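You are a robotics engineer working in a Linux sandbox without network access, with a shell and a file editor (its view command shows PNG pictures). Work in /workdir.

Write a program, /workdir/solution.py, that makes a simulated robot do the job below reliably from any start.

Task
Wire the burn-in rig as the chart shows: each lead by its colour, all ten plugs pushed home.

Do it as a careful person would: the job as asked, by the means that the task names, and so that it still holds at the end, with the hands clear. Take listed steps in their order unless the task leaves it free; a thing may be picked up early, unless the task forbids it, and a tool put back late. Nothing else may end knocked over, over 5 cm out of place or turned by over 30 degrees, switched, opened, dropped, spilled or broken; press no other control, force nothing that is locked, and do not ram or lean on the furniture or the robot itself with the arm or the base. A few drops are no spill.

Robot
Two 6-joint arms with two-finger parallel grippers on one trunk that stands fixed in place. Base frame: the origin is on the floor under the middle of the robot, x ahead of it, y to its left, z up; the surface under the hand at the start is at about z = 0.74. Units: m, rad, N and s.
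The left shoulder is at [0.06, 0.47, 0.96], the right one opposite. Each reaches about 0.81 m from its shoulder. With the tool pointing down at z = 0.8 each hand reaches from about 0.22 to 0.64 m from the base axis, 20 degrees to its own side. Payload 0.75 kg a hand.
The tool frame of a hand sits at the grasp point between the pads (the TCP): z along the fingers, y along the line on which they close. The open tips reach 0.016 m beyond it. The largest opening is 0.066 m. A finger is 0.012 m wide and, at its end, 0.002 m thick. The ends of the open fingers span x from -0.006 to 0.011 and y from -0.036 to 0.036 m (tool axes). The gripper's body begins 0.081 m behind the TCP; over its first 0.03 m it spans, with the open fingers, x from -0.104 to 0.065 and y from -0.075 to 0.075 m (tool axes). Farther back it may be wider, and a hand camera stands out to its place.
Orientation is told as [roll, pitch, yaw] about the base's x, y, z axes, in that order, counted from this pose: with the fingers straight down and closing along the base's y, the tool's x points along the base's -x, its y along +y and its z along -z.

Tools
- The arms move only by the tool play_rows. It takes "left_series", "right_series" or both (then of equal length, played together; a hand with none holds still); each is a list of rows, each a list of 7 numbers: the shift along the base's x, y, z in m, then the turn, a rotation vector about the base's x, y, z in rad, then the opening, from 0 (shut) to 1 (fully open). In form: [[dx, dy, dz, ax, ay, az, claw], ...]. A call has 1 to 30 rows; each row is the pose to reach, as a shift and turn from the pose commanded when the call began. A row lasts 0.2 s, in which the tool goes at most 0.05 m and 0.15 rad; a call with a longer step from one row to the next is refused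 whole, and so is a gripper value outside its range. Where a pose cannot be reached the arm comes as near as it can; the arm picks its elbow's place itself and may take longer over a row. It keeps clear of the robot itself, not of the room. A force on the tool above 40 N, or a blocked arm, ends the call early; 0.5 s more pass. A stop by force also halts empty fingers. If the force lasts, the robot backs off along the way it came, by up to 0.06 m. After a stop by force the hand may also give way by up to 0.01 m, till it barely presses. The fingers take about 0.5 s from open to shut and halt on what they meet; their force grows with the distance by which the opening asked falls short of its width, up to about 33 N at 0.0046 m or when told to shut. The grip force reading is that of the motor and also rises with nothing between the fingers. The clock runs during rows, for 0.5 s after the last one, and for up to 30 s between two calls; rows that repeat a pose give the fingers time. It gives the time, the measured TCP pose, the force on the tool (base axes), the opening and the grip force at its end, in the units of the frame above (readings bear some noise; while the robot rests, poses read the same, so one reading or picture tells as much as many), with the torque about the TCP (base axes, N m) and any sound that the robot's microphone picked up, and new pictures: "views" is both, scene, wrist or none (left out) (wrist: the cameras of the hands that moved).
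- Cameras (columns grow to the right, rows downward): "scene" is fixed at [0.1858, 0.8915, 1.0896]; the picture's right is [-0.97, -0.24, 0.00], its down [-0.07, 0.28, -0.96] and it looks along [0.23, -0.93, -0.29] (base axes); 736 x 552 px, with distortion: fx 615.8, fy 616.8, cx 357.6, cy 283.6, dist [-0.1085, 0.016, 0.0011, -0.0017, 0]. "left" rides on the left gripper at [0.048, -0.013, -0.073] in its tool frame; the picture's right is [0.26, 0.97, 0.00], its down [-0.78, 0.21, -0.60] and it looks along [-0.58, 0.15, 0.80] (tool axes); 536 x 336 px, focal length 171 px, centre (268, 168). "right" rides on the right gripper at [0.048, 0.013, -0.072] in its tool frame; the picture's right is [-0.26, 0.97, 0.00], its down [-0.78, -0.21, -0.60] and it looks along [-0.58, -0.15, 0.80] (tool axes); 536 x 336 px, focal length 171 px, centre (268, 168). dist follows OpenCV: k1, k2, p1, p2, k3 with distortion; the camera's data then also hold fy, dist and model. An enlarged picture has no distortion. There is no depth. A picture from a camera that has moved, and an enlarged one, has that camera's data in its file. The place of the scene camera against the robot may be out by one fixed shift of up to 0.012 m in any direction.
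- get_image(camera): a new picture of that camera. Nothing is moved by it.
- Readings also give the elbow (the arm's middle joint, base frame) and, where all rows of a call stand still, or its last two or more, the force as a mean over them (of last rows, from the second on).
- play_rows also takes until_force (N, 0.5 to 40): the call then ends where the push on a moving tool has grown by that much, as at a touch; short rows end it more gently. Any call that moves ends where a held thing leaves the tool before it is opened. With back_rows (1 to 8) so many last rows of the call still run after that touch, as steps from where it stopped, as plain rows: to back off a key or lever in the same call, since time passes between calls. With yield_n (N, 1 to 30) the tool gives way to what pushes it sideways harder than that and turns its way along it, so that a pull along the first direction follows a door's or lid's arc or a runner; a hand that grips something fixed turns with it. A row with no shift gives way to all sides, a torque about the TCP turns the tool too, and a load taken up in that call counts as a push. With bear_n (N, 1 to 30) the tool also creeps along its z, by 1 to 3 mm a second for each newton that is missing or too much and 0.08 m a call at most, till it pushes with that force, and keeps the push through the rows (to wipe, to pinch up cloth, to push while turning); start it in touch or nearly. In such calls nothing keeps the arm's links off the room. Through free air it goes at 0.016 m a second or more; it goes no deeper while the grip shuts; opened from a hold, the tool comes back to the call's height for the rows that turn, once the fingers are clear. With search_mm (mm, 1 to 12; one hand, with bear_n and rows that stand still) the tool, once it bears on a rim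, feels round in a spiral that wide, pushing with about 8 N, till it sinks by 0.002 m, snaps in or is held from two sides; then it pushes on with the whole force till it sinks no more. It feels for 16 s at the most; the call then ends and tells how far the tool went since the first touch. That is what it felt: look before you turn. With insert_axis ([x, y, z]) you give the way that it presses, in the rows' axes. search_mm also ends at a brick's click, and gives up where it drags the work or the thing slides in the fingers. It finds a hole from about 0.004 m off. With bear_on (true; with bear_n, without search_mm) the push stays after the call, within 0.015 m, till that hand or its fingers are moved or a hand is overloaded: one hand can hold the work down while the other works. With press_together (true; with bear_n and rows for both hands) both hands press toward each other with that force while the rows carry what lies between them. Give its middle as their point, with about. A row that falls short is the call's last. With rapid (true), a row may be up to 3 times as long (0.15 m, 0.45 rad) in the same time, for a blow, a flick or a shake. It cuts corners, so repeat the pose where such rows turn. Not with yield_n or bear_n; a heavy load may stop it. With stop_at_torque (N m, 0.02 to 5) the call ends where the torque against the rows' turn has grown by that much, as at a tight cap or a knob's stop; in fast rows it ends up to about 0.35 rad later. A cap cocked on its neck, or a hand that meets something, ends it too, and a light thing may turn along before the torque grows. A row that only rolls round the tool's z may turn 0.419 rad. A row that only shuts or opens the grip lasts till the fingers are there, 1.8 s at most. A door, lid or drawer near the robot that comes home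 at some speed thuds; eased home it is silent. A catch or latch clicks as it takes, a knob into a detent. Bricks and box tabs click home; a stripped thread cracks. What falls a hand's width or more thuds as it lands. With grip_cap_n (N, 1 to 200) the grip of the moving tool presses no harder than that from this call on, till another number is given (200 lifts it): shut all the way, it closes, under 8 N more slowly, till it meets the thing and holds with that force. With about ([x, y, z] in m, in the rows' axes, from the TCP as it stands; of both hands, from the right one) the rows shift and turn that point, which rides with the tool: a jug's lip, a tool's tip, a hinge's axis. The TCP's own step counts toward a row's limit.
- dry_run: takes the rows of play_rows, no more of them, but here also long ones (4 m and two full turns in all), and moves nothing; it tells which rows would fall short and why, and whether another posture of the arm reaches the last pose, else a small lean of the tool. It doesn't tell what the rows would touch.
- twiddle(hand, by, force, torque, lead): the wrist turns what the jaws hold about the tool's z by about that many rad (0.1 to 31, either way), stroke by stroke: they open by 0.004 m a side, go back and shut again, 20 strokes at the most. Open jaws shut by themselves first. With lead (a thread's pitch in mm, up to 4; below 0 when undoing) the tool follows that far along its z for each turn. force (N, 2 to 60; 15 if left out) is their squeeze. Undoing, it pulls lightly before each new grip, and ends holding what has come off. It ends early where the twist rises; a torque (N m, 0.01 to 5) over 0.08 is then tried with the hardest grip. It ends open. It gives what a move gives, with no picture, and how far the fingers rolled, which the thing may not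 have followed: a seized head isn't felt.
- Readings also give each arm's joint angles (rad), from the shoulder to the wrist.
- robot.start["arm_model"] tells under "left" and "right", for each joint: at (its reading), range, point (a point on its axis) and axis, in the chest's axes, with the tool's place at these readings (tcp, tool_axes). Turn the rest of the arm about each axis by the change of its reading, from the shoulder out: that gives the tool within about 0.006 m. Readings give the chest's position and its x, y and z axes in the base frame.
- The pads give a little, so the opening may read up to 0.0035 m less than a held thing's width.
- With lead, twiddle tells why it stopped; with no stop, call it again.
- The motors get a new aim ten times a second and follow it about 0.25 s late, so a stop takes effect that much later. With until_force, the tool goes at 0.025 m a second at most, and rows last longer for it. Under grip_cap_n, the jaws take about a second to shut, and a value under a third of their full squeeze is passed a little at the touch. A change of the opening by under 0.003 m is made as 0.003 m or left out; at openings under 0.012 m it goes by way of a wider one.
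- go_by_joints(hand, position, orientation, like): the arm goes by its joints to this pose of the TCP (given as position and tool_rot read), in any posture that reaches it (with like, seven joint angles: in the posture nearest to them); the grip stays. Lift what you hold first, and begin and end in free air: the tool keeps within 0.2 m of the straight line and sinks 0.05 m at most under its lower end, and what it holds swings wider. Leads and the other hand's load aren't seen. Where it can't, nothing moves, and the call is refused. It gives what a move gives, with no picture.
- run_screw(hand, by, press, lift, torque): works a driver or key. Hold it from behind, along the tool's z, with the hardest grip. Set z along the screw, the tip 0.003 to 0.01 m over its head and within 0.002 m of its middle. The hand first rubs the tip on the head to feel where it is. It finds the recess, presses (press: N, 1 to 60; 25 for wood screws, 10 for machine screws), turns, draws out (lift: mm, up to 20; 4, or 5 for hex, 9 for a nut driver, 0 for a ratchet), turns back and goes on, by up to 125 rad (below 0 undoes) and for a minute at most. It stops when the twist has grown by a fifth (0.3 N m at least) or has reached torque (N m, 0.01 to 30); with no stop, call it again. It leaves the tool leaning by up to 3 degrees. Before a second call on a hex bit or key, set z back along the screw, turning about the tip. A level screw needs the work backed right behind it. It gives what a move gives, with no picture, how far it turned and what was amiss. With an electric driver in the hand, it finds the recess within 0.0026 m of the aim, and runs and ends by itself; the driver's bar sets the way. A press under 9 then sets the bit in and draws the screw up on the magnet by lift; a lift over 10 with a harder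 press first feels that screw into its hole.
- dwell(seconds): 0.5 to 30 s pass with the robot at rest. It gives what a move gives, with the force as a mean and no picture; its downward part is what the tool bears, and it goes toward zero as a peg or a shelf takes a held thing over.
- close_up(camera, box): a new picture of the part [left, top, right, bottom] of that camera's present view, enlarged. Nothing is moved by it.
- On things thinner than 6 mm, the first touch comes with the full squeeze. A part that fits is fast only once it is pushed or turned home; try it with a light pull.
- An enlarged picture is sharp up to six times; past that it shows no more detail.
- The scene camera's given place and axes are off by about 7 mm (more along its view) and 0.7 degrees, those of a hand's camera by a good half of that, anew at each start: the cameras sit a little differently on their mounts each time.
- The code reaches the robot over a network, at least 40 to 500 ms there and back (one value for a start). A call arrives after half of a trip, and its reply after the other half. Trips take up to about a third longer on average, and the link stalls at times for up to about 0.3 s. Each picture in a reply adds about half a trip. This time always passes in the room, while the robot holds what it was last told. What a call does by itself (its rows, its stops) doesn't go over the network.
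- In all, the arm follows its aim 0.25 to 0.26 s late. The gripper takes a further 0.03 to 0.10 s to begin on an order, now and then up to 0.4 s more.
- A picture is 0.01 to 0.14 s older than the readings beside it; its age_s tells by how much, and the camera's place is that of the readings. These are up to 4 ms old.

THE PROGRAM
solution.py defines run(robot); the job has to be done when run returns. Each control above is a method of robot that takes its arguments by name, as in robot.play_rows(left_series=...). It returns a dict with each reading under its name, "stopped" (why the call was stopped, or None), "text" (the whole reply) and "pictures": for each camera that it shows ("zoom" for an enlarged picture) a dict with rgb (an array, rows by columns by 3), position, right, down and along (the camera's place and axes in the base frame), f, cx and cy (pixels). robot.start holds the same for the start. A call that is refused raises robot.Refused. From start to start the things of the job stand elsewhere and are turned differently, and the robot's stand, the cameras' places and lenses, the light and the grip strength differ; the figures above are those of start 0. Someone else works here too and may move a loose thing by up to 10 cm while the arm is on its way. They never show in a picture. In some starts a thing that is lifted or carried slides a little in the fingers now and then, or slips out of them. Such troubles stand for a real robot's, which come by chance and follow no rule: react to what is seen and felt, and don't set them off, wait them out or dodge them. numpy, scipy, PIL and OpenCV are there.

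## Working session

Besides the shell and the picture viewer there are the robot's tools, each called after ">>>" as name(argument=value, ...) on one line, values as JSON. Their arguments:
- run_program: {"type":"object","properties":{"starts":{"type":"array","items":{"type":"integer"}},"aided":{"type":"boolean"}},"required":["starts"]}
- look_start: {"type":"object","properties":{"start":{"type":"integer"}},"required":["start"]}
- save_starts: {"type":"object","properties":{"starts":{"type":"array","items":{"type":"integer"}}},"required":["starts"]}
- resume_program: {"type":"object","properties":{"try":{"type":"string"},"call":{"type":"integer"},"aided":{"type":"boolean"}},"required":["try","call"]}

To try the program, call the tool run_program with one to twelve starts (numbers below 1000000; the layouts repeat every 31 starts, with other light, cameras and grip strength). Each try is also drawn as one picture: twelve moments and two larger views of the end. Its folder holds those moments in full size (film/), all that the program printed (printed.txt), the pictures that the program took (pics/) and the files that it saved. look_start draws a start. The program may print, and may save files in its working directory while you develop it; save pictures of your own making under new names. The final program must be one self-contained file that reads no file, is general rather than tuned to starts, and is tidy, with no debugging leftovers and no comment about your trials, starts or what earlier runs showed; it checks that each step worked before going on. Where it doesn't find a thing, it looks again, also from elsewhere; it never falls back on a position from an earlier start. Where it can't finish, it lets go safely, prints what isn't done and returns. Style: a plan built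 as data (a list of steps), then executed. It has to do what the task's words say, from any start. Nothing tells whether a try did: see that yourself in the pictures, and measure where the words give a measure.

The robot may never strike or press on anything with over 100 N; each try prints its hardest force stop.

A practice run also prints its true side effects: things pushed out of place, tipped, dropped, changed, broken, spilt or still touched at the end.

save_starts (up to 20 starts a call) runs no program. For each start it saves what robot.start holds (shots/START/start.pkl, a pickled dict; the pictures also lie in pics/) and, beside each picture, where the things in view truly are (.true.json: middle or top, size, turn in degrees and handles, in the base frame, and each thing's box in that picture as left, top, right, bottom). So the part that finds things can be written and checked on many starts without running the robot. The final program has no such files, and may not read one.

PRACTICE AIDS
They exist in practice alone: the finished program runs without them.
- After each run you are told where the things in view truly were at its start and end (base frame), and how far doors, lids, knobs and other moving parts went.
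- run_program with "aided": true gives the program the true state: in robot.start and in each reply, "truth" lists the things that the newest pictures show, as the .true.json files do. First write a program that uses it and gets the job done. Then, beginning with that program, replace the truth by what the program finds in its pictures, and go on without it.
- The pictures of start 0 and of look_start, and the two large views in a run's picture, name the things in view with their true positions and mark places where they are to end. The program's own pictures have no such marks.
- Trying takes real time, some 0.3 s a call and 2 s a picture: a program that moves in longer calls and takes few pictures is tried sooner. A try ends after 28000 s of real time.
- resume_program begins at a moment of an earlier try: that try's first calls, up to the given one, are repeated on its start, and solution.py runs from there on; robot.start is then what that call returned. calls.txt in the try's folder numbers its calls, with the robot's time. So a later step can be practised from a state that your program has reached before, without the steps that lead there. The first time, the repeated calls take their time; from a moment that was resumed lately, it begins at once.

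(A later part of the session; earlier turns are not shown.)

```bash
cd /workdir && cat src/b_rig.py src/d_hand.py src/e_plug.py
```

```text
from a_base import *
# ---------------------------------------------------------------- the rig and its print

# Outlines of the printed type, 100 units high; a second loop is a hole.
TYPE = {
    '1': '-8,50 -32,34 -32,18 -9,32 -9,-35 -33,-35 -33,-50 33,-50 33,-35 11,-35 11,50',
    '2': '20,45 10,49 -5,50 -19,46 -29,35 -33,22 -15,21 -9,33 2,35 11,31 14,21 11,13 5,6 -17,-13 -28,-26 -34,-37 '
         '-34,-50 34,-50 34,-34 -11,-34 -4,-23 23,0 31,13 33,25 29,38',
    '3': '-12,49 -26,40 -33,24 -15,23 -10,32 0,35 10,32 14,23 12,14 5,9 -9,8 -9,-6 5,-7 13,-12 16,-21 11,-32 0,-35 '
         '-11,-32 -17,-21 -35,-22 -29,-37 -18,-47 0,-50 14,-48 26,-42 34,-30 35,-19 31,-8 23,-2 13,1 27,9 32,21 '
         '30,35 24,43 14,48 2,50',
    '4': '4,50 -38,-14 -38,-29 7,-29 7,-50 26,-50 26,-29 38,-29 38,-15 26,-15 26,50 | 7,31 7,-15 -22,-15',
    'A': '-12,50 -48,-50 -28,-50 -19,-25 19,-25 28,-50 48,-50 12,50 | 0,33 14,-9 -14,-9',
    'B': '-44,50 -44,-50 8,-50 26,-46 38,-38 44,-24 41,-10 34,-3 21,2 33,9 38,22 35,36 25,46 5,50 | '
         '-23,-7 8,-7 18,-10 23,-21 19,-30 7,-34 -23,-34 | -23,34 3,34 14,31 18,21 14,12 5,9 -23,9',
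    'C': '20,47 1,50 -19,46 -34,35 -42,21 -45,1 -42,-21 -33,-37 -17,-47 1,-50 20,-47 35,-39 46,-23 29,-17 20,-29 '
         '2,-34 -12,-30 -21,-20 -25,0 -22,18 -13,30 1,34 18,30 27,19 45,24 35,40',
    'D': '-44,50 -44,-50 0,-50 16,-46 28,-39 38,-27 43,-10 43,12 39,25 32,36 20,44 8,48 -6,50 | '
         '-24,34 -6,34 9,30 18,22 23,9 23,-8 19,-19 12,-28 -2,-34 -24,-34',
    'E': '-40,50 -40,-50 40,-50 40,-34 -20,-34 -20,-7 32,-7 32,9 -20,9 -20,34 37,34 37,50',
    'K': '-45,50 -45,-50 -24,-50 -24,-13 -13,-5 22,-50 46,-50 1,8 42,50 19,50 -24,5 -24,50',
    'O': '-18,47 -34,38 -44,24 -48,1 -44,-22 -35,-37 -20,-47 0,-50 18,-47 33,-39 43,-25 48,-1 45,20 36,36 21,46 '
         '0,50 | 0,34 14,30 23,21 28,1 24,-19 15,-30 0,-34 -15,-30 -24,-19 -28,0 -24,20 -15,30',
    'P': '-41,50 -41,-50 -21,-50 -21,-15 8,-15 24,-11 35,-2 41,17 37,33 27,45 6,50 | '
         '-21,34 4,34 16,30 20,18 16,5 4,1 -21,1',
    'R': '-43,50 -43,-50 -23,-50 -23,-11 0,-11 23,-50 45,-50 19,-8 34,1 42,19 38,35 27,46 7,50 | '
         '-23,34 5,34 17,30 21,20 17,9 6,5 -23,5',
    'S': '-16,48 -29,42 -37,26 -35,12 -26,2 -10,-4 12,-10 20,-17 19,-28 11,-33 -2,-34 -14,-30 -21,-20 -40,-24 '
         '-32,-41 -18,-48 0,-50 18,-48 32,-40 40,-24 37,-9 26,2 -11,13 -17,22 -12,32 0,35 12,32 19,24 37,27 '
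         '30,41 17,48 0,50',
    'U': '-42,50 -42,-14 -37,-33 -24,-45 -1,-50 23,-45 37,-33 42,-14 42,50 22,50 22,-12 16,-28 0,-34 -16,-28 '
         '-22,-12 -22,50',
    'W': '-66,50 -43,-50 -18,-50 0,27 18,-50 43,-50 66,50 47,50 30,-30 11,50 -11,50 -30,-30 -47,50',
}

# The rig's frame lies on the table under socket 3: x into the boxes, y along them to the left, z up.
SOCKETS = {'POWER DC': 385, 'DOCK A': 285, 'DOCK B': 175, 'SOURCE 1': 84, 'SOURCE 2': 42, 'SOURCE 3': 0,
           'SOURCE 4': -42, 'SOURCE DC': -84, 'DOCK C': -175, 'DOCK D': -285}
SOCKET_HEIGHT = 28 * MM
RIG_TOP = 58.3 * MM
RIG_ENDS = (-330 * MM, 420 * MM)
COLOUR_BAR = ((220, 210, 40), (50, 200, 210), (50, 190, 60), (210, 60, 200), (220, 60, 55), (60, 70, 215))


def socket_place(name):
    return np.array([0, SOCKETS[name] * MM, SOCKET_HEIGHT])


def glyph(letter, right, up, height):
    return [np.array([point.split(',') for point in loop.split()], float) * height / 100 + [right, up]
            for loop in TYPE[letter].split('|')]


def oblong(right, up, width, height):
    return np.array([[-1, -1], [1, -1], [1, 1], [-1, 1]]) * [width / 2, height / 2] + [right, up]


def disc(right, up, diameter):
    angles = np.linspace(0, 2 * math.pi, 24, endpoint=False)
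    return np.c_[np.cos(angles), np.sin(angles)] * diameter / 2 + [right, up]


def rig_marks():
    """All print as (face, loops, light on dark?, stroke width), in mm to the right and up as it is read."""
    marks = []

    def write(face, letters, light):
        for letter, right, up, height in letters:
            height *= {'C': 1.03, 'O': 1.03, '3': 1.005, 'D': 0.985, 'K': 1.025}.get(letter, 1)
            marks.append((face, glyph(letter, right, up, height), light, 0.18 * height))

    for name, place in SOCKETS.items():
        box, label = name.split()
        at, light = -place, box != 'POWER'
        if label == 'DC':
            write('front', [('D', at - 6.75, 46, 13.65), ('C', at + 6.95, 46, 13.65)], light)
            marks.append(('rim', [disc(at, 28, 8.1), disc(at, 28, 6.3)], True, 0.9) if light else
                         ('rim', [disc(at, 28, 6.8)], False, 3.0))
        else:
            nudge = {'1': 0.15, '2': -0.3, '3': -0.3, 'A': -0.2, 'C': -0.1}.get(label, 0)
            write('front', [(label, at + nudge, 46.05, 13.85)], light)
            marks.append(('rim', [oblong(at, 28, 16.9, 7.3), oblong(at, 28, 15.0, 5.3)], True, 0.9))
        if box == 'DOCK':
            first = -28.7 if label in 'ABC' else -28.8
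            offsets = (0, 13.2, 26.75, 40.1, {'A': 57.1, 'B': 57.6, 'C': 57.45, 'D': 57.65}[label])
            write('top', [(c, at + first + o, 16.1, 12.65) for c, o in zip('DOCK' + label, offsets)], True)
        elif box == 'POWER':
            write('top', [(c, at + o, 19.4, 9.0) for c, o in zip('POWER', (-20.1, -10.9, 0.15, 10.85, 19.9))], False)
            marks += [('top', [oblong(at, 58.35 + 7.7 * i, 42.1, 3.2)], False, 3.2) for i in range(7)]
        elif label == 'DC':
            write('top', [('D', at - 8.7, 22.6, 16.95), ('C', at + 8.55, 22.6, 16.95)], False)
        else:
            nudge = {'1': 0.45, '2': -0.4, '3': -0.5}.get(label, 0)
            write('top', [(label, at + nudge, 22.65, 24.5)], False)
    marks.append(('top', [oblong(0, 54.7, 210.2, 99.3)], True, 4.0))
    return marks


def on_face(face, flat):
    flat = np.asarray(flat, float) * MM
    right, up = flat[..., 0], flat[..., 1]
    if face == 'top':
        return np.stack([up, -right, np.full_like(up, RIG_TOP)], -1)
    return np.stack([np.full_like(up, -0.45 * MM if face == 'rim' else 0), -right, up], -1)


def rig_edges():
    """Points on the print's edges, their directions (the light side to the left) and stroke widths."""
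    points, tangents, strokes = [], [], []
    for face, loops, light, stroke in rig_marks():
        for index, loop in enumerate(loops):
            if (cv2.contourArea(loop.astype(np.float32), True) > 0) != ((index == 0) == light):
                loop = loop[::-1]
            for start, end in zip(loop, np.roll(loop, -1, 0)):
                count = max(1, round(np.linalg.norm(end - start) / max(1.2, stroke * 0.7)))
                points.append(on_face(face, start + (end - start) * ((np.arange(count) + 0.5) / count)[:, None]))
                tangents += [unit(on_face(face, end) - on_face(face, start))] * count
                strokes += [stroke * MM] * count
    return np.concatenate(points), np.array(tangents), np.array(strokes)


RIG_EDGES = rig_edges()


def rig_lines(picture, camera, free):
    """The print's edge points that a picture shows: their numbers, pixels, normals and stroke widths in pixels."""
    points, tangents, strokes = RIG_EDGES
    outward = np.where(points[:, 2:] < RIG_TOP - MM, -X, Z)
    local = carry(inverse(camera), points)
    chosen = np.flatnonzero(free & ((unit(camera[:3, 3] - points) * outward).sum(1) > 0.12) & picture.shows(local, 4))
    local, tangents = local[chosen], tangents[chosen]
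    pixels = picture.pixels(local)
    normals = unit(picture.pixels(local + 0.1 * MM * tangents @ camera[:3, :3]) - pixels)[:, ::-1] * [1, -1]
    inward = np.cross(outward[chosen], tangents) * strokes[chosen, None]
    return chosen, pixels, normals, ((picture.pixels(local + inward @ camera[:3, :3]) - pixels) * normals).sum(1)


def measure_rig(pictures, camera, reach, unhidden):
    points, free = RIG_EDGES[0], unhidden.copy()
    for picture in sorted(pictures, key=lambda p: -p.focal):
        chosen, pixels, normals, widths = rig_lines(picture, camera, free)
        if not len(chosen):
            continue
        free[chosen] = False
        span = max(1.5, reach * picture.focal / np.median(carry(inverse(camera), points[chosen])[:, 2]))
        offsets, found = nearest_edges(picture.grey, pixels, normals, span, 14)
        found &= widths > 1.0
        weights = np.clip(widths[found] / 3, 0, 1) ** 2 * 0.3
        yield picture, points[chosen[found]], normals[found], offsets[found], weights


def sight_rig(pictures, camera, pivot, doubt, unhidden):
    """The camera's pose from the rig's print, the information in it, and the share of the print that agrees."""
    spread, picture = np.linalg.inv(doubt), pictures[-1]
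    chosen, _, normals, widths = rig_lines(picture, camera, unhidden)
    kept = np.flatnonzero(widths > 1.3)
    if len(kept) < 40:
        return camera, np.zeros((6, 6)), 0.0
    kept = kept[::1 + len(kept) // 250]
    points, normals, widths = RIG_EDGES[0][chosen[kept]], normals[kept], widths[kept]

    def agreement(pixels, blur):
        smooth = cv2.GaussianBlur(picture.grey, (0, 0), blur)
        across = normals * np.minimum(widths / 2, 2 * blur)[:, None]
        return np.clip(sample(smooth, pixels + across) - sample(smooth, pixels - across), -40, 40).mean(1) / 40

    blur = max(0.7, np.median(widths) / 3)
    guesses = likely_poses(picture, camera, pivot, doubt, points, blur, agreement)
    fits = [fit_camera(camera, pivot, spread, lambda c, reach: measure_rig(pictures, c, reach, unhidden),
                       np.array([3, 2, 1.3, 0.8, 0.5]) * MM, guess) for guess in guesses]
    camera, information, _ = max(fits, key=lambda fit: fit[2])
    share = agreement(picture.pixels(carry(inverse(camera), points))[None], 0.7)[0]
    return camera, information, share


def source_label(scale):
    """The source's top as it looks from above, with x up and y to the left."""
    image = np.full((int(120 * scale * 4), int(230 * scale * 4), 3), 60, np.uint8)

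    def paint(loops, colour):
        cv2.fillPoly(image, [np.int32((loop * [1, -1] + [115, 115]) * scale * 4) for loop in loops], colour)

    paint([oblong(0, 55, 210, 100)], (220, 220, 220))
    for index, colour in enumerate(COLOUR_BAR):
        paint([oblong(-55 + 27.5 * index, 57.7, 27.5, 18)], colour)
    for face, loops, light, _ in rig_marks():
        if face == 'top' and not light and abs(loops[0][:, 0]).max() < 105:
            paint(loops, (60, 60, 60))
    return cv2.resize(image, None, fx=0.25, fy=0.25, interpolation=cv2.INTER_AREA).astype(np.float32)


def search_rig(picture, camera):
    """The rig's rough pose in the base frame from the label on the source, and how well it matches."""
    cell, best = 2 * MM, (-1.0, None)
    label = source_label(MM / cell)
    for heading in np.radians(np.arange(-24, 25, 2.0)):
        axes = turn(heading * Z)
        corner = np.array([0.5, 0, TABLE + RIG_TOP]) + axes @ [0.3, 0.42, 0]
        image, _ = flattened(picture, camera, corner, -cell * axes[:, 1], -cell * axes[:, 0], (420, 260))
        score = cv2.matchTemplate(image, label, cv2.TM_CCOEFF_NORMED)
        row, column = np.unravel_index(np.argmax(np.nan_to_num(score)), score.shape)
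        if score[row, column] > best[0]:
            place = corner - axes @ [(row - 0.5) * cell + 115 * MM, (column - 0.5) * cell + 115 * MM, RIG_TOP]
            best = float(score[row, column]), pose(place, axes)
    return best[1], best[0]
from c_arm import *
# ---------------------------------------------------------------- the fingers in the picture

# A finger's outline as its camera sees it: forward edge, tip, rear edge.  Tool axes, y outward from the pad, mm.
FINGER_OUTLINE = np.array([[-23.5, 6.3, -45], [-0.7, -0.2, 16], [9.2, 0.25, 17.4], [17.8, 23.2, -30]])


def finger_edges(gap):
    """Points on both fingers' outlines, their directions, and a point inside the finger for each."""
    points, tangents, cores = [], [], []
    for side in (1, -1):
        corners = (FINGER_OUTLINE * MM + gap / 2 * Y) * [1, side, 1]
        for start, end, count in zip(corners, corners[1:], (24, 6, 24)):
            points.append(start + (end - start) * np.linspace(0.1, 0.9, count)[:, None])
            tangents += [unit(end - start)] * count
            cores += [corners.mean(0)] * count
    return np.concatenate(points), np.array(tangents), np.array(cores)


def finger_lines(picture, seat, gap):
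    points, tangents, cores = finger_edges(gap)
    pixels, ahead, inside = (picture.pixels(carry(inverse(seat), p)) for p in (points, points + MM * tangents, cores))
    normals = unit(ahead - pixels)[:, ::-1] * [1, -1]
    return points, pixels, normals * np.sign((normals * (pixels - inside)).sum(1))[:, None]


def measure_fingers(views, seat, reach):
    for picture, gap in views:
        points, pixels, normals = finger_lines(picture, seat, gap)
        offsets, found = nearest_edges(picture.grey, pixels, normals, max(1.5, reach * picture.focal / 0.08), 25)
        found &= picture.shows(carry(inverse(seat), points), 3)
        yield picture, points[found], normals[found], offsets[found], np.full(found.sum(), 0.3)


def find_seat(views, stated):
    """Where the camera truly sits on the tool, from pictures of the fingers against the table."""
    shifts = np.mgrid[-14:15:2, -14:15:2, -14:15:2].reshape(3, -1).T * MM
    score = np.zeros(len(shifts))
    for picture, gap in views:
        points, _, normals = finger_lines(picture, stated, gap)
        pixels = picture.pixels(carry(inverse(stated), points - shifts[:, None]))
        smooth = cv2.GaussianBlur(picture.grey, (0, 0), 1.5)
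        score += np.clip(sample(smooth, pixels + 3 * normals) - sample(smooth, pixels - 3 * normals), 0, 80).sum(1)
    seat = shifted(stated, shifts[np.argmax(score)])
    return fit_camera(seat, seat[:3, 3], np.diag(ARM_SPREAD[9:] ** -2.0),
                      lambda camera, reach: measure_fingers(views, camera, reach), np.array([2.5, 1.5, 1, 0.7]) * MM)


def finger_bounds(height):
    """A finger's cross-section so far above its tip: front and rear x, and inner and outer y from its pad."""
    return -0.7 * MM - 0.375 * height, 9.2 * MM + 0.2 * height, 0.1 * height, 2 * MM + 0.46 * height


def past_fingers(seat, gap, local):
    """Which of the far points, given in the camera's axes, can be seen past the fingers."""
    x, y, z = carry(seat, unit(local)[:, None] * np.arange(30, 115, 4)[:, None] * MM).T
    height, margin = 16.5 * MM - z, 2.5 * MM
    front, rear, inner, outer = finger_bounds(height)
    y = abs(y) - gap / 2
    return ~((height > -margin) & (x > front - margin) & (x < rear + margin)
             & (y > inner - margin) & (y < outer + margin)).any(0)
from d_hand import *
# ---------------------------------------------------------------- plugs

# How much of each colour there is in a pixel, once the table has been made grey.
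TINTS = {'red': (1, -1, 0), 'yellow': (0, 1, -1), 'green': (-1, 1, 0), 'blue': (-1, 0, 1), 'white': (-1, 0, 1)}
PLUG_HEIGHT = 6 * MM
BODY_LENGTH = 28 * MM


def lathed(*rings):
    angles = np.linspace(0, 2 * math.pi, 16, endpoint=False)
    return np.concatenate([np.c_[np.full(16, x), r * np.cos(angles), r * np.sin(angles)] for x, r in rings]) * MM


def rounded(back, front, half_width, half_height, radius):
    ball = unit(np.mgrid[0:3, 0:3, 0:3].reshape(3, -1).T[1:].astype(float)) * radius
    corner = ball + np.array([(front - back) / 2, half_width, half_height]) - radius
    signs = np.mgrid[-1:2:2, -1:2:2, -1:2:2].reshape(3, -1).T
    return ((corner * signs[:, None]).reshape(-1, 3) + (front + back) / 2 * X) * MM


class Shape:
    """A plug's convex parts.  Its frame lies where the nose leaves the body, with x along the nose."""

    def __init__(self, body, sleeve, nose):
        self.body, self.sleeve, self.nose = body, sleeve, nose
        self.half_width, self.nose_length = body[:, 1].max(), nose[:, 0].max()


FLAT = Shape(rounded(-27.6, 0, 9.8, 5.8, 1.9), lathed((-27.6, 4.3), (-38.5, 2.85)), rounded(-1, 8.5, 7, 2.25, 0.3))
ROUND = Shape(lathed((0, 5.9), (-27, 5.9)), lathed((-27, 5.0), (-38.5, 2.5)), lathed((-1, 2.5), (9, 2.5), (10, 1.0)))


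def shape_of(colour):
    return ROUND if colour == 'white' else FLAT


def inside(polygon, pixels, margin):
    polygon = np.asarray(polygon, np.float32)
    return np.array([cv2.pointPolygonTest(polygon, (float(u), float(v)), True) > -margin for u, v in pixels], bool)


def plug_lines(picture, camera, shape):
    """Points on the outline of the plug's coloured parts, their pixels, and normals that point inward."""
    parts, hulls = [shape.body, shape.sleeve], []
    for part in parts:
        pixels = picture.pixels(carry(inverse(camera), part))
        order = cv2.convexHull(pixels.astype(np.float32), returnPoints=False).ravel()
        hulls.append((part[order], pixels[order]))
    points, normals = [], []
    for (corners, pixels), (_, other) in zip(hulls, hulls[::-1]):
        sides, spans = np.roll(corners, -1, 0) - corners, np.roll(pixels, -1, 0) - pixels
        lengths = np.linalg.norm(sides, axis=1)
        ends = np.cumsum(lengths)
        marks = np.arange(0.5 * MM, ends[-1], 0.8 * MM)
        side = np.searchsorted(ends, marks)
        found = corners[side] + sides[side] * (1 - (ends[side] - marks) / lengths[side])[:, None]
        inward = unit(spans[side])[:, ::-1] * [-1, 1]
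        cord = (found[:, 0] < shape.sleeve[:, 0].min() + 0.3 * MM)
        kept = ~cord & ~inside(other, picture.pixels(carry(inverse(camera), found)), 1.5)
        points.append(found[kept])
        normals.append(inward[kept])
    points = np.concatenate(points)
    return points, picture.pixels(carry(inverse(camera), points)), np.concatenate(normals)


def behind_fingers(picture, seat, gap, local):
    """Which of the points, given in the camera's axes, the fingers hide."""
    hidden, in_tool = np.zeros(len(local), bool), carry(seat, local)
    for side in (1, -1):
        corners = (FINGER_OUTLINE * MM + gap / 2 * Y) * [1, side, 1]
        beyond_pad = [side * p[..., 1] - gap / 2 - 0.106 * (16 * MM - p[..., 2]) for p in (in_tool, seat[:3, 3])]
        covered = inside(picture.pixels(carry(inverse(seat), corners)), picture.pixels(local), 0.004 * picture.focal)
        hidden |= covered & ((beyond_pad[0] > 0.3 * MM) | (beyond_pad[1] > 0))
    return hidden


def fit_plug(picture, tint, shape, camera, doubt, hidden):
    """The camera's pose in the plug's frame, the information in it, and the share of the outline that agrees.

    The doubt is taken about the middle of the plug's body.
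    """
    pivot, image = -BODY_LENGTH / 2 * X, cv2.GaussianBlur(picture.rgb @ np.float32(tint), (0, 0), 0.8)
    scale = picture.focal / np.linalg.norm(camera[:3, 3] - pivot)

    def outline(camera):
        points, pixels, normals = plug_lines(picture, camera, shape)
        local = carry(inverse(camera), points)
        kept = picture.shows(local, 3) & ~hidden(local)
        return points[kept], pixels[kept], normals[kept]

    points, _, normals = outline(camera)
    if len(points) < 25:
        return camera, np.zeros((6, 6)), 0.0
    full = max(12.0, 0.4 * np.percentile(image, 99.7))

    def agreement(pixels, blur, normals=normals):
        smooth = cv2.GaussianBlur(image, (0, 0), blur)
        rise = sample(smooth, pixels + 2 * blur * normals) - sample(smooth, pixels - 2 * blur * normals)
        return np.clip(rise / full, -1, 1).mean(1)

    def measure(camera, reach):
        points, pixels, normals = outline(camera)
        if len(points):
            offsets, found = nearest_edges(image, pixels, normals, max(1.5, reach * scale), 0.12 * full)
            yield picture, points[found], normals[found], offsets[found], np.full(found.sum(), 0.5)

    guess = likely_poses(picture, camera, pivot, doubt, points, max(0.8, 0.8 * MM * scale), agreement, 1)[0]
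    camera, information, agreeing = fit_camera(camera, pivot, np.linalg.inv(doubt), measure,
                                               np.array([3, 2, 1.3, 0.8, 0.5, 0.4]) * MM, guess)
    return camera, information, agreeing / max(25, len(outline(camera)[0]))
```

```bash
cd /workdir && cat src/f_find.py src/fb_chart.py src/z_run.py
```

```text
from e_plug import *
# ---------------------------------------------------------------- finding plugs and cords

# The part of the table that is searched, in the rig's frame: x and y of its far left corner, rows and columns.
MAP_CORNER, MAP_SIZE = np.array([0.16, 0.72, 0]), (560, 1360)


def cells(points):
    """Columns and rows of the table's map, which has one cell to the millimetre."""
    return (MAP_CORNER - np.asarray(points))[..., [1, 0]] / MM


def on_map(picture, camera, height):
    return flattened(picture, camera, MAP_CORNER + height * Z, -MM * Y, -MM * X, MAP_SIZE[::-1])


def table_colour(picture, camera):
    """The bare table's colour in a picture, or None if it shows too little of it."""
    points = np.mgrid[-0.26:-0.01:40j, -0.6:0.7:200j, 0:1].reshape(3, -1).T
    local = carry(inverse(camera), points)
    pixels = picture.pixels(local[picture.shows(local)])
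    if len(pixels) < 20:
        return None
    colours = sample(picture.rgb, pixels[None])[0]
    red, green, blue = colours.T
    beige = colours[(red > 1.02 * blue) & (green > blue) & (red < 1.6 * blue) & (green > 50)]
    return np.median(beige, 0) if len(beige) >= 10 else None


def colour_maps(image):
    """For each lead's colour, how surely a pixel has it; the image is scaled so that the table reads 1."""
    red, green, blue = cv2.split(image / (image.sum(2, keepdims=True) + np.float32(0.25)))
    maps = {'red': (red - np.maximum(green, blue) - 0.06) / 0.1,
            'yellow': np.minimum(np.minimum(red, green) - blue - 0.06, 0.22 - red + green) / 0.1,
            'green': np.minimum((green - red - 0.06) / 0.08, (green - blue) / 0.04),
            'blue': (blue - np.maximum(red, green) - 0.09) / 0.08,
            'white': np.minimum((image[..., 2] - image[..., 0] - 0.04) / 0.12, (image[..., 0] - 0.6) / 0.25)}
    return {colour: np.clip(value, 0, 1) for colour, value in maps.items()}


def stencil(shape):
    """Points, in mm from the body's middle, where a plug has its colour (body, cord) and where it has not."""
    half = shape.half_width / MM

    def grid(xs, ys):
        return np.array([(x, y) for x in xs for y in ys], float)

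    along = np.linspace(-11, 11, 6)
    return (grid(along, np.linspace(2.5 - half, half - 2.5, 4)), grid(np.linspace(-17, -29, 5), [0]),
            np.r_[grid(along, [-half - 4, half + 4]), grid([-24, -28], [-7, 7])],
            grid([19, 21], [-5, 0, 5]) if shape is FLAT else np.r_[grid([19, 22], [-5.5, 5.5]), grid([28, 31], [0])])


def plug_spots(strength, seen, shape):
    """Where a colour's map looks like a plug from above: score, column and row of its body, and heading."""
    smooth = cv2.GaussianBlur(strength, (0, 0), 0.6 * shape.half_width / MM)
    peaks = np.argwhere((smooth > 0.55) & (smooth >= cv2.dilate(smooth, np.ones((9, 9)))))[:, ::-1]
    headings = np.radians(np.arange(0, 360, 6))
    ahead = -np.c_[np.sin(headings), np.cos(headings)]
    axes = np.stack([ahead, ahead[:, ::-1] * [1, -1]], 1)
    shifts = np.mgrid[-10:11:2, -2:3:2].reshape(2, -1).T
    spots = []
    for peak in peaks[np.argsort(-smooth[peaks[:, 1], peaks[:, 0]])][:40]:
        middles = peak + shifts @ axes
        body, cord, flanks, front = (
            sample(strength, (middles[:, :, None] + (points @ axes)[:, None]).reshape(-1, len(points), 2)).mean(1)
            for points in stencil(shape))
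        score = 0.5 * body + 0.2 * cord + 0.3 * np.minimum(body, cord) - 0.8 * flanks - 0.4 * front
        best = np.argmax(score)
        middle, way = middles.reshape(-1, 2)[best], best // len(shifts)
        if score[best] > 0.6 and sample(seen.astype(np.uint8), [middle + np.outer([-30, 30], ahead[way])]).all():
            spots.append((score[best], middle, headings[way]))
    kept = []
    for spot in sorted(spots, key=lambda spot: -spot[0]):
        if all(np.linalg.norm(spot[1] - other[1]) > 15 for other in kept):
            kept.append(spot)
    return kept[:4]


def over_rig(points, margin=0.0):
    return (points[..., 0] > -margin) & (abs(points[..., 1] - np.mean(RIG_ENDS)) < np.ptp(RIG_ENDS) / 2 + margin)


def map_points(height):
    rows, columns = np.indices(MAP_SIZE, np.float32) * np.float32(MM)
    return np.stack([MAP_CORNER[0] - rows, MAP_CORNER[1] - columns, np.full(MAP_SIZE, height)], -1)


UNDER_RIG = over_rig(map_points(0), -1 * MM)
ON_COLOUR_BAR = (abs(map_points(0) - [0.058, 0, 0]) < [0.014, 0.1, 1]).all(2)
DOCK_TOPS = UNDER_RIG & (abs(abs(map_points(0)[..., 1]) - 0.23) < 0.11)


class Plug:
    def __init__(self, colour, frame, share):
        self.colour, self.shape, self.frame, self.share = colour, shape_of(colour), frame, share
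        self.middle = carry(frame, -BODY_LENGTH / 2 * X)
        self.level = pose(frame[:3, 3], turn(heading_of(frame[:3, 0]) * Z))
        self.on_box = self.middle[2] > 0.045


def fit_lying_plug(picture, camera, table, hidden, colour, guess, slack):
    """The plug that lies about at the guessed frame; the slack is how far off its height and tilt may be."""
    shape = shape_of(colour)
    doubt = np.diag(np.r_[3 * MM, 3 * MM, slack * MM, 0.03 * slack if shape is FLAT else 0.001, 0.02 * slack, 0.1] ** 2)
    seen_from, _, share = fit_plug(picture, np.array(TINTS[colour]) * 150 / table, shape, inverse(guess) @ camera,
                                   doubt, hidden)
    return Plug(colour, camera @ inverse(seen_from), share)


def find_plugs(picture, camera, table, hidden, colours, level=0.0, slack=0.5):
    """The plugs that lie on the table, or at the level of the boxes' tops on these; the colours' maps; their extent."""
    image, seen = on_map(picture, camera, level + PLUG_HEIGHT)
    maps, plugs = colour_maps(image / table), []
    for colour, strength in maps.items():
        strength *= ~UNDER_RIG if not level else DOCK_TOPS if colour == 'white' else UNDER_RIG & ~ON_COLOUR_BAR
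    for colour in colours:
        for score, (column, row), heading in plug_spots(maps[colour], seen, shape_of(colour)):
            axes = turn(heading * Z)
            middle = MAP_CORNER + [-row * MM, -column * MM, level + PLUG_HEIGHT]
            plug = fit_lying_plug(picture, camera, table, hidden, colour,
                                  pose(middle + axes[:, 0] * BODY_LENGTH / 2, axes), slack)
            trace('spot', colour, score, plug.share, plug.frame[:3, 3] / MM, math.degrees(heading))  # DEV
            plug.share = (plug.share + score) / 2
            if plug.share > 0.78:
                plugs.append(plug)
    return plugs, maps, seen
from f_find import *
# ---------------------------------------------------------------- the chart

LABEL_SIZE = (240, 72)


def word_pattern(ink):
    """The inked part of an image at a standard size, scaled so that patterns can be compared by their product."""
    left, top, width, height = cv2.boundingRect(np.uint8(ink > 0.5))
    pattern = cv2.GaussianBlur(cv2.resize(ink[top:top + height, left:left + width], (64, 24)), (0, 0), 1.2).ravel()
    return unit(pattern - pattern.mean())


def printed(word):
    ink, right = np.zeros((110, 110 * len(word) + 60), np.float32), 5
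    for letter in word:
        loops = glyph(letter, 0, 0, 100)
        cv2.fillPoly(ink, [np.int32(loop * [1, -1] + [right - loops[0][:, 0].min(), 55]) for loop in loops], 1)
        right += np.ptp(loops[0][:, 0]) + 13
    return word_pattern(ink)


def label_outlines(image):
    """The corners of the dark grey oblongs in an image, clockwise from the top left."""
    light = cv2.GaussianBlur(image.max(2) + 0.7 * np.ptp(image, axis=2), (0, 0), 0.7)
    dark = np.uint8(light < 0.6 * cv2.dilate(image.max(2), np.ones((31, 31))))
    contours, family = cv2.findContours(dark, cv2.RETR_CCOMP, cv2.CHAIN_APPROX_NONE)
    for contour in (c for c, links in zip(contours, family[0] if contours else ()) if links[3] < 0):
        if not 500 < cv2.contourArea(contour) < 15000:
            continue
        solid = cv2.drawContours(np.zeros_like(dark), [contour], 0, 1, -1)
        size = 2 * int(0.55 * cv2.distanceTransform(solid, cv2.DIST_L2, 3).max()) + 1
        core = cv2.morphologyEx(solid, cv2.MORPH_OPEN, cv2.getStructuringElement(cv2.MORPH_ELLIPSE, (size, size)))
        hull = cv2.convexHull(cv2.findNonZero(core))
        if len(hull) >= 4:
            quad = cv2.approxPolyN(hull.astype(np.float32), 4).reshape(-1, 2)
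            ends = np.split(quad[np.argsort(quad[:, 0])], 2)
            (top_left, bottom_left), (top_right, bottom_right) = (end[np.argsort(end[:, 1])] for end in ends)
            yield np.float32([top_left, top_right, bottom_right, bottom_left])


def read_label(brightness, quad):
    """The socket that a label names, or None."""
    warp = cv2.getPerspectiveTransform(quad, np.float32([[0, 0], [1, 0], [1, 1], [0, 1]] * np.array(LABEL_SIZE)))
    face = cv2.warpPerspective(brightness, warp, LABEL_SIZE)[10:-10, 5:-5]
    low, high = np.percentile(face, [25, 97])
    ink = np.clip((face - low) / max(high - low, 20), 0, 1)
    columns = np.flatnonzero((ink > 0.5).sum(0) > 2)
    if len(columns) < 60:
        return None
    space = np.argmax(np.diff(columns))
    words = [word_pattern(ink[:, first:last + 1]) for first, last in (columns[[0, space]], columns[[space + 1, -1]])]
    likeness = {name: np.array([printed(word) @ seen for word, seen in zip(name.split(), words)]) for name in SOCKETS}
    second, best = sorted(likeness, key=lambda name: likeness[name].sum())[-2:]
    trace('label', best, tuple(likeness[best]), second, tuple(likeness[second]))  # DEV
    return best if likeness[best].min() > 0.6 and (likeness[best] - likeness[second]).sum() > 0.08 else None


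def line_colour(image, start, end):
    """The colour of the line that is drawn between two labels' facing sides, or None."""
    band = np.linspace(*(np.linspace(*side, 24) for side in (start, end)), 40, axis=1)[:, 8:-8]
    shades = sample(image, band)
    shades = shades / np.median(shades.reshape(-1, 3), 0)
    maps = colour_maps(shades)
    maps['white'] = (shades.min(2) > 0.7) & all(maps[colour].mean() < 0.02 for colour in maps if colour != 'white')
    return next((colour for colour, strength in maps.items() if (strength > 0.5).mean(1).max() > 0.8), None)


def chart_rows(picture):
    """The chart's rows that can be read in a hand's picture, as {colour: (socket, socket)}."""
    image = np.ascontiguousarray(picture.rgb[::-1, ::-1])
    brightness, rows = image.max(2), {}
    labels = [(read_label(brightness, quad), quad[[0, 3]], quad[[1, 2]]) for quad in label_outlines(image)]
    for (first, back, start), (second, end, front) in itertools.permutations([each for each in labels if each[0]], 2):
        before, between, after = unit(np.diff(np.mean([back, start, end, front], 1), axis=0))
        colour = min(between @ before, between @ after) > math.cos(0.08) and line_colour(image, start, end)
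        if colour:
            rows[colour] = (first, second)
    return rows
from h_job import *
# ---------------------------------------------------------------- the plan

Step = collections.namedtuple('Step', 'text action arguments vital')


def preparing_steps(job):
    steps = [Step(f'move the {arm.side} arm aside', job.park, (arm,), True) for arm in job.arms]
    for arm in job.arms:
        steps += [Step(f'find the {arm.side} camera on its hand', job.find_camera, (arm,), True),
                  Step(f'find the rig with the {arm.side} hand', job.find_rig, (arm,), True),
                  Step(f'look over the {arm.side} half of the table', job.survey, (arm,), True)]
    return steps + [Step('read the chart', job.read_chart, (job.arms[1],), True),
                    Step('find all plugs', job.complete_survey, (), False)]


def wiring_steps(job):
    """Put in the plugs that are not home, then look at every socket."""
    steps = [Step(f'plug the {colour} lead into {socket}', job.plug_in, (colour, socket, place), False)
             for colour, socket, place in job.open_work()]
    colours = {socket: colour for colour, sockets in job.chart.items() for socket in sockets}
    return steps + [Step(f'see the {colours[socket]} plug home in {socket}', job.check, (colours[socket], socket), False)
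                    for socket in SOCKETS]


def leaving_steps(job):
    return [Step(f'clear the {arm.side} hand', job.withdraw, (arm,), False) for arm in job.arms]


def execute(robot, steps):
    """Carry out the steps, up to the first vital one that fails; the texts of those that failed."""
    failures = []
    for step in steps:
        try:
            done = step.action(*step.arguments)
        except robot.Refused as refusal:
            print(f'Refused while trying to {step.text}: {refusal}')
            return failures + [step.text]
        if not done:
            trace('FAILED', step.text)  # DEV
            failures.append(step.text)
            if step.vital:
                break
    return failures


def run(robot):
    robot = Recorder(robot)  # DEV
    job = Job(robot)
    robot.job = job  # DEV
    failures = execute(robot, preparing_steps(job))
    for _ in range(3 if job.chart else 0):
        failures = execute(robot, wiring_steps(job))
        if not failures:
            break
    failures += execute(robot, leaving_steps(job))
    for text in failures:
        print('Not done:', text)
    print(f'{len(job.seated)} of {len(SOCKETS)} plugs are home.')
```

```bash
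cd /workdir && cat src/g_plan.py; cat tools/rec.py tools/wrap.py tools/mkexp.py tools/exp6.py tools/build.py tools/pic.py tools/rd.py
```

```text
from fb_chart import *
# ---------------------------------------------------------------- choosing grips and places

TOE, HEEL = FINGER_OUTLINE[1:3] * [MM, 0, MM]
STAND_FRONT, STAND_TOP = 0.18, 0.84
SEATED = np.array([-2.0, 0, 1.0]) * MM


def seated_frame(socket):
    return pose(socket_place(socket) + SEATED)


def corners(low, high, counts=(2, 2, 2)):
    return np.stack(np.meshgrid(*map(np.linspace, low, high, counts)), -1).reshape(-1, 3)


def hand_points(arm, gap):
    """Points on the fingers, the gripper's body and the camera, in the tool's frame."""
    heights = np.array([0, 8, 16, 26, 36, 46, 58, 72]) * MM
    front, rear, _, outer = finger_bounds(heights)
    fingers = [np.c_[x, side * (gap / 2 + outer), 16.5 * MM - heights]
               for x in (front, (front + rear) / 2, rear) for side in (1, -1)]
    return np.concatenate([*fingers, corners([-0.104, -0.075, -0.14], [0.065, 0.075, -0.081], (5, 5, 2)),
                           arm.seat[:3, 3] + corners([-0.015] * 3, [0.015] * 3)])


def clearance(arm, tool, gap, sockets):
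    """How far the hand is from the boxes, the plugs in these sockets, and the robot's own stand."""
    points = carry(tool, hand_points(arm, gap))
    boxes = [([0, RIG_ENDS[0], -1], [0.2, RIG_ENDS[1], RIG_TOP + 2 * MM])]
    boxes += [(socket_place(name) - [0.045, 0.01, 0.006], socket_place(name) + [0, 0.01, 0.007]) for name in sockets]
    distances = [np.maximum(low - points, points - high).max(1) for low, high in boxes]
    x, y, z = carry(inverse(arm.base), points).T
    distances.append(np.maximum(x - STAND_FRONT, z - STAND_TOP))
    distances.append(np.maximum(np.hypot(x - arm.points[1, 0], abs(y) - abs(arm.points[1, 1])) - 0.11, z - 1.0))
    return np.min(distances)


def at_ease(arm, tool):
    """Whether the arm reaches the pose with room to spare and without a straight wrist."""
    joints = arm.joints_for(tool, spare=0.01)
    return joints is not None and joints[4] > 0.2 and abs(joints[3]) < 1.6


class Grip:
    """A way to take a lying plug: the tool's pose in the plug's frame with the finger tips on the table."""

    def __init__(self, arm, width, margin, back, lean, flip, roll, direct, cost):
        axes = turn(roll * X) @ tool_axes(flip, lean)
        toe, heel = axes @ TOE, axes @ HEEL
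        self.arm, self.width, self.opening, self.back, self.direct, self.cost = arm, width, width + margin, back, direct, cost
        self.kind = (arm.side, back, flip, direct)
        self.info = (arm.side, 'direct' if direct else 'relay', back / MM, lean, flip, roll, margin / MM)  # DEV
        rise = (self.opening / 2 + 2 * MM) * abs(math.sin(roll)) - min(toe[2], heel[2])
        self.frame = pose([-back, 0, rise - PLUG_HEIGHT] - (toe + heel) / 2 * [1, 1, 0], axes)


def grips(arms, shape, relays=True):
    """Grips that can put the plug in straight away, and those that can only move it to a better place."""
    body = 2 * shape.half_width
    for arm, (margin, tight) in itertools.product(arms, ((12 * MM, 0), (7 * MM, 1.5))):
        for back, lean in itertools.product((14 * MM, 11 * MM, 19 * MM), (0.45, 0.55, 0.35, 0.62, 0.27)):
            yield Grip(arm, body, margin, back, lean, 0, 0, True, tight + 8 * abs(lean - 0.44) + 300 * abs(back - 14 * MM))
        for flip, lean in itertools.product((0, math.pi) * relays, (0.0, 0.2, 0.4)):
            cost = 8 + tight + flip / 4 + lean
            for back, roll in itertools.product((14 * MM, 7 * MM, 21 * MM), (0, 0.11, -0.11, 0.22, -0.22)):
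                yield Grip(arm, body, margin, back, lean, flip, roll, False, cost + 10 * abs(roll) + 100 * abs(back - 14 * MM))
            for back, roll in itertools.product((38 * MM, 50 * MM), (0, 0.25, -0.25, 0.43, -0.43)):
                yield Grip(arm, 6 * MM, margin, back, lean, flip, roll, False, cost + 3 * abs(roll) + 110 * back)


def covered(clutter, frame, low, high):
    """How many square millimetres of an oblong in the frame hold something."""
    points = np.mgrid[low[0]:high[0]:MM, low[1]:high[1]:MM, 0:1].reshape(3, -1).T
    return float(sample(clutter, cells(carry(frame, points))[None]).sum())


def crowding(clutter, frame, grip):
    """How much of other leads lies where the fingers come down and close, from 0 to 1."""
    half = grip.opening / 2 + 3 * MM
    return min(1.0, covered(clutter, frame, (-grip.back - 7 * MM, -half), (-grip.back + 7 * MM, half)) / 30)


def can_insert(arm, frame, gap, socket, taken):
    """Whether a hand whose pose in the plug's frame is this one can push it into the socket."""
    tool = seated_frame(socket) @ frame
    return (clearance(arm, tool, gap, taken) > 1 * MM
            and at_ease(arm, shifted(tool, 5 * MM * X)) and at_ease(arm, shifted(tool, -45 * MM * X)))


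def best_grip(choices, frame, socket, clutter, taken, failed=()):
    """The cheapest of the grips that the arm can make on a plug at this frame, and its cost; or None."""
    rated = []
    for grip in choices:
        room = clearance(grip.arm, frame @ grip.frame, grip.opening, taken)
        if room > -1 * MM:
            rated.append((grip.cost + 12 * crowding(clutter, frame, grip) + 1500 * max(0, 5 * MM - room)
                          + 5 * failed.count(grip.kind), grip))
    for cost, grip in sorted(rated, key=lambda pair: pair[0]):
        if at_ease(grip.arm, frame @ grip.frame) and (
                not grip.direct or can_insert(grip.arm, grip.frame, grip.width + 9 * MM, socket, taken)):
            return grip, cost
    return None, math.inf


def best_place(arms, plug, grip, socket, clutter, taken, anchor, tether):
    """A clear place where the plug can be laid with this grip and from which it can go into the socket, or None.

    It lies no farther than the tether from the anchor, the lead's other end.
    """
    direct = [choice for choice in grips(arms, plug.shape, relays=False) if choice.cost < 1.6
              and can_insert(choice.arm, choice.frame, choice.width + 9 * MM, socket, taken)]
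    crowd = cv2.blur(clutter, (31, 31)) + cv2.blur(clutter, (61, 61))
    heading, rated = heading_of(plug.frame[:3, 0]), []
    for middle in np.mgrid[-0.24:-0.06:0.012, -0.45:0.55:0.015, PLUG_HEIGHT:1].reshape(3, -1).T:
        cost = 60 * float(sample(crowd, cells(middle)[None, None])[0, 0]) + 12 * np.linalg.norm(middle - plug.middle)
        cost += 100 * max(0, np.linalg.norm(middle - anchor) - tether) + 4 * abs(middle[1] - socket_place(socket)[1])
        cost += 30 * (np.linalg.norm(middle - plug.middle) < 0.03)
        rated += [(cost + 1.5 * abs(wrapped(way - heading)), middle, way) for way in np.radians([0, 45, -45, 90, -90])]
    for cost, middle, way in sorted(rated, key=lambda entry: entry[0])[:2500]:
        axes = turn(way * Z)
        frame = pose(middle + axes[:, 0] * BODY_LENGTH / 2, axes)
        if (at_ease(grip.arm, frame @ grip.frame)
                and clearance(grip.arm, frame @ grip.frame, grip.opening, taken) > 10 * MM
                and any(all(at_ease(choice.arm, frame @ slip @ choice.frame)
                            and clearance(choice.arm, frame @ slip @ choice.frame, choice.opening, taken) > 8 * MM
                            for slip in (pose(axes=turn(0.25 * Z)), pose(axes=turn(-0.25 * Z))))
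                        for choice in direct)):
            return frame
    return None


def wiring_order(chart, plugs):
    """The (colour, socket, plug's place) to work through, so that no plug gets buried and no lead dragged."""
    jobs = []
    for colour, sockets in chart.items():
        sockets = sorted(sockets, key=SOCKETS.get)
        places = sorted((plug.middle for plug in plugs if plug.colour == colour), key=lambda place: place[1])
        if len(places) < len(sockets):
            nearest = min(sockets, key=lambda name: min([abs(socket_place(name)[1] - p[1]) for p in places], default=0))
            places = [places[0] if places and name == nearest else None for name in sockets]
        jobs += [(colour, socket, place) for socket, place in zip(sockets, places)]

    def cost(job):
        colour, socket, place = job
        if place is None:
            return 1000
        mouth, others = socket_place(socket), [other for other in jobs if other is not job and other[2] is not None]
        buried = sum(p[0] > -0.11 and abs(p[1] - mouth[1]) < 0.055 for _, _, p in others)
        drag = sum(max(0, np.linalg.norm(mouth - p) - np.linalg.norm(place - p)) for c, _, p in others if c == colour)
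        return 10 * buried + 100 * drag - 20 * place[0]

    order = []
    while jobs:
        order.append(jobs.pop(int(np.argmin([cost(job) for job in jobs]))))
    return order
import pickle
np.set_printoptions(precision=1, suppress=True, linewidth=250)
class Recorder:
    def __init__(s, robot):
        global trace
        Recorder.last = s
        s.robot, s.log, s.Refused, s.lines, s.job, s.time, s.pics = robot, [], robot.Refused, [], None, 0, 0
        s.start = robot.start; s.keep('start', {}, robot.start); trace = s.note
    def keep(s, name, kw, o):
        o = dict(o); s.time = o.get('time', s.time)
        if o.get('pictures'):
            o['pictures'] = {k: dict(v, rgb=cv2.imencode('.png', np.asarray(v['rgb']), [cv2.IMWRITE_PNG_COMPRESSION, 1])[1]) for k, v in o['pictures'].items()}
            if s.job and 'camera' in kw and kw['camera'] != 'scene':
                a = s.job.arms[kw['camera'] == 'right']; o['state'] = dict(camera=a.camera, seat=a.seat, tool=a.tool, gap=a.gap, table=a.table, base=a.base)
        s.log.append((name, kw, o))
        if o.get('pictures'): s.pics = len(s.log) - 1
        if o.get('stopped') and 'search_mm' not in kw and not ('until_force' in kw and 'as was asked;' in o['stopped']): s.note('STOP', o['stopped'])
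        if o.get('heard') and 'search_mm' not in kw: s.note('HEARD', o['heard'])
        if 'out of reach' in o.get('text', ''): s.note('REACH', [l for l in o['text'].split('\n') if 'out of reach' in l])
    def note(s, *a):
        def f(v):
            if isinstance(v, (float, np.floating)): return '%.2f' % v
            if isinstance(v, (tuple, list)): return '(' + ' '.join(map(f, v)) + ')'
            return ' '.join(str(v).split())
        s.lines.append('%4.0f #%d ' % (s.time, s.pics) + ' '.join(map(f, a)))
    def __getattr__(s, name):
        def call(**kw):
            o = getattr(s.robot, name)(**kw); s.keep(name, kw, o); return o
        return call
    def save(s):
        pickle.dump(s.log, open('log.pkl', 'wb')); open('trace.txt', 'w').write('\n'.join(s.lines) + '\n')
_run = run
def run(robot):
    try: _run(robot)
    finally: Recorder.last.save()
# usage: mkexp.py run:start call side body.py  -> solution.py that resumes with an Arm
from rd import *
from c_arm import *
import subprocess
r,call,side,body=sys.argv[1:5]; call=int(call); L=load(r,False); st=dict(L[0][2]); st['pictures']={k:dict(v,rgb=cv2.imdecode(v['rgb'],1)) for k,v in st['pictures'].items()}
a=Arm(Fake(st),side)
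for n,k,o in L[1:call+1]:
    if n=='play_rows' and side+'_series' in k:
        a.take(o); a.command=a.read if o['stopped'] else nudged(a.command,np.array(k[side+'_series'][-1][:6]))
    if 'state' in o and k['camera']==side: state=o['state']
print('cmd-read',step_between(a.read,a.command)*1000)
head=f'''
from numpy import array, float32
def make(robot):
    class R: pass
    r=R(); r.start=dict(robot.start, arm_model={st['arm_model']!r}); r.start['chest position']={list(st['chest position'])!r}
    r.start['pictures']={{'{side}':dict(rgb=np.zeros((336,536,3)),f=171,cx=268,cy=168,position=[0,0,0],right=[1,0,0],down=[0,1,0],along=[0,0,1])}}
    a=Arm(r,'{side}'); a.robot=robot; a.command=nudged(a.read,np.array({list(map(float,step_between(a.read,a.command)))})); a.opening=0
    a.base=np.array({state['base'].tolist()})
    return a
'''
open('/tmp/head.py','w').write(head)
subprocess.run(['python','/workdir/tools/build.py','/workdir/solution.py']+sorted(glob.glob('/workdir/src/[a-c]_*.py'))+['/tmp/head.py',body])
np.set_printoptions(precision=1,suppress=True,linewidth=250)
K=np.array([43,265,227,10.4,37,10.4])
def run(robot):
    a=make(robot); out=[]; p0=a.read; ax=a.base[0,:3]
    def note(tag): o=a.reply; out.append(' '.join(map(str,(o['time'],tag,step_between(p0,a.read)*1000,'cmd',step_between(a.read,a.command)*1000,'F',a.force,np.array(o[a.side+'_moment'])*100,o.get('heard',''),str(o['stopped'])[26:70]))))
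    axes,points,tool=a.chain(a.joints); J=twists(axes,points,tool[:3,3]); q0=a.joints; c0=a.command
    dq0=np.linalg.solve(J,np.r_[ax*0.005,0,0,0])
    for f in (0,3,6,9,12,15,18,22,26,30):
        dq=dq0+J.T@np.r_[ax*f,0,0,0]/K
        goal=a.chain(q0+dq)[2]@inverse(tool)@c0
        ok=a.play(a.line(a.command,goal,0.005),rest=3); note(f)
        if not ok or a.reply.get('heard'): break
    open('out.txt','w').write('\n'.join(out)+'\n')
import sys,re,glob
# usage: build.py out file...
out=sys.argv[1]; parts=[]
for f in sys.argv[2:]:
    t=open(f).read(); t=re.sub(r'^from [a-z]{1,2}_\w+ import \*\n','',t,flags=re.M); parts.append(t.strip('\n'))
open(out,'w').write('\n\n\n'.join(parts)+'\n')
# usage: pic.py run:start idx idx ...   (pictures upright, with their log numbers)
from rd import *
L=load(sys.argv[1],False); ims=[]
for i in map(int,sys.argv[2:]):
    for v in L[i][2]['pictures'].values():
        im=up(cv2.imdecode(v['rgb'],1)[...,::-1].copy()); im=cv2.resize(im,(536,336)); cv2.putText(im,str(i),(4,20),0,0.7,(0,0,255),2); ims.append(im)
n=min(3,len(ims)); ims+=[np.zeros_like(ims[0])]*(-len(ims)%n)
cv2.imwrite('/workdir/v/t.png',np.vstack([np.hstack(ims[i:i+n]) for i in range(0,len(ims),n)]))
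import sys,pickle,glob,os; sys.path[:0]=['/workdir/src','/workdir/tools']
import cv2,numpy as np
from mont import mont
np.set_printoptions(precision=2, suppress=True, linewidth=200)
def rundir(r): return r if os.path.isdir(str(r)) else ("/workdir/runs/%03d_start%s"%(int(r.split(":")[0]),r.split(":")[1]) if ":" in str(r) else glob.glob(f"/workdir/runs/{int(r):03d}_*")[0])
def load(r,decode=True):
    L=pickle.load(open(rundir(r)+'/log.pkl','rb'))
    if decode:
      for n,k,o in L:
        for v in (o.get('pictures') or {}).values(): v['rgb']=cv2.imdecode(v['rgb'],1)
    return L
class Fake:
    def __init__(s,start): s.start=start
def bgr(p,scale=1):
    im=np.clip(p.rgb[...,::-1],0,255).astype(np.uint8).copy()
    return im if scale==1 else cv2.resize(im,None,fx=scale,fy=scale,interpolation=cv2.INTER_CUBIC)
def dots(im,px,col=(0,0,255),scale=1,r=0):
    for u in np.asarray(px).reshape(-1,2):
        if np.abs(u).max()<5000: cv2.circle(im,tuple(int(v) for v in (u+.5)*scale),r,col,-1)
    return im
def up(im): return cv2.rotate(im,cv2.ROTATE_180)
def shots(L,Arm,Picture):
    """stations: dict(tag, side, reply, pics)"""
    out=[];tag=None;last=L[0][2]
    for n,k,o in L[1:]:
        if n=='note': tag=k; continue
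        if 'left_position' in o: last=o
        for c,v in (o.get('pictures') or {}).items():
            if c=='scene': continue
            side=k.get('camera',c)
            if out and out[-1]['side']==side and out[-1]['mv'] is mv: out[-1]['pics'].append(Picture(v))
            else: out.append(dict(tag=tag,side=side,reply=last,pics=[Picture(v)],mv=mv))
        if n not in('get_image','close_up'): mv=o
    return out
```

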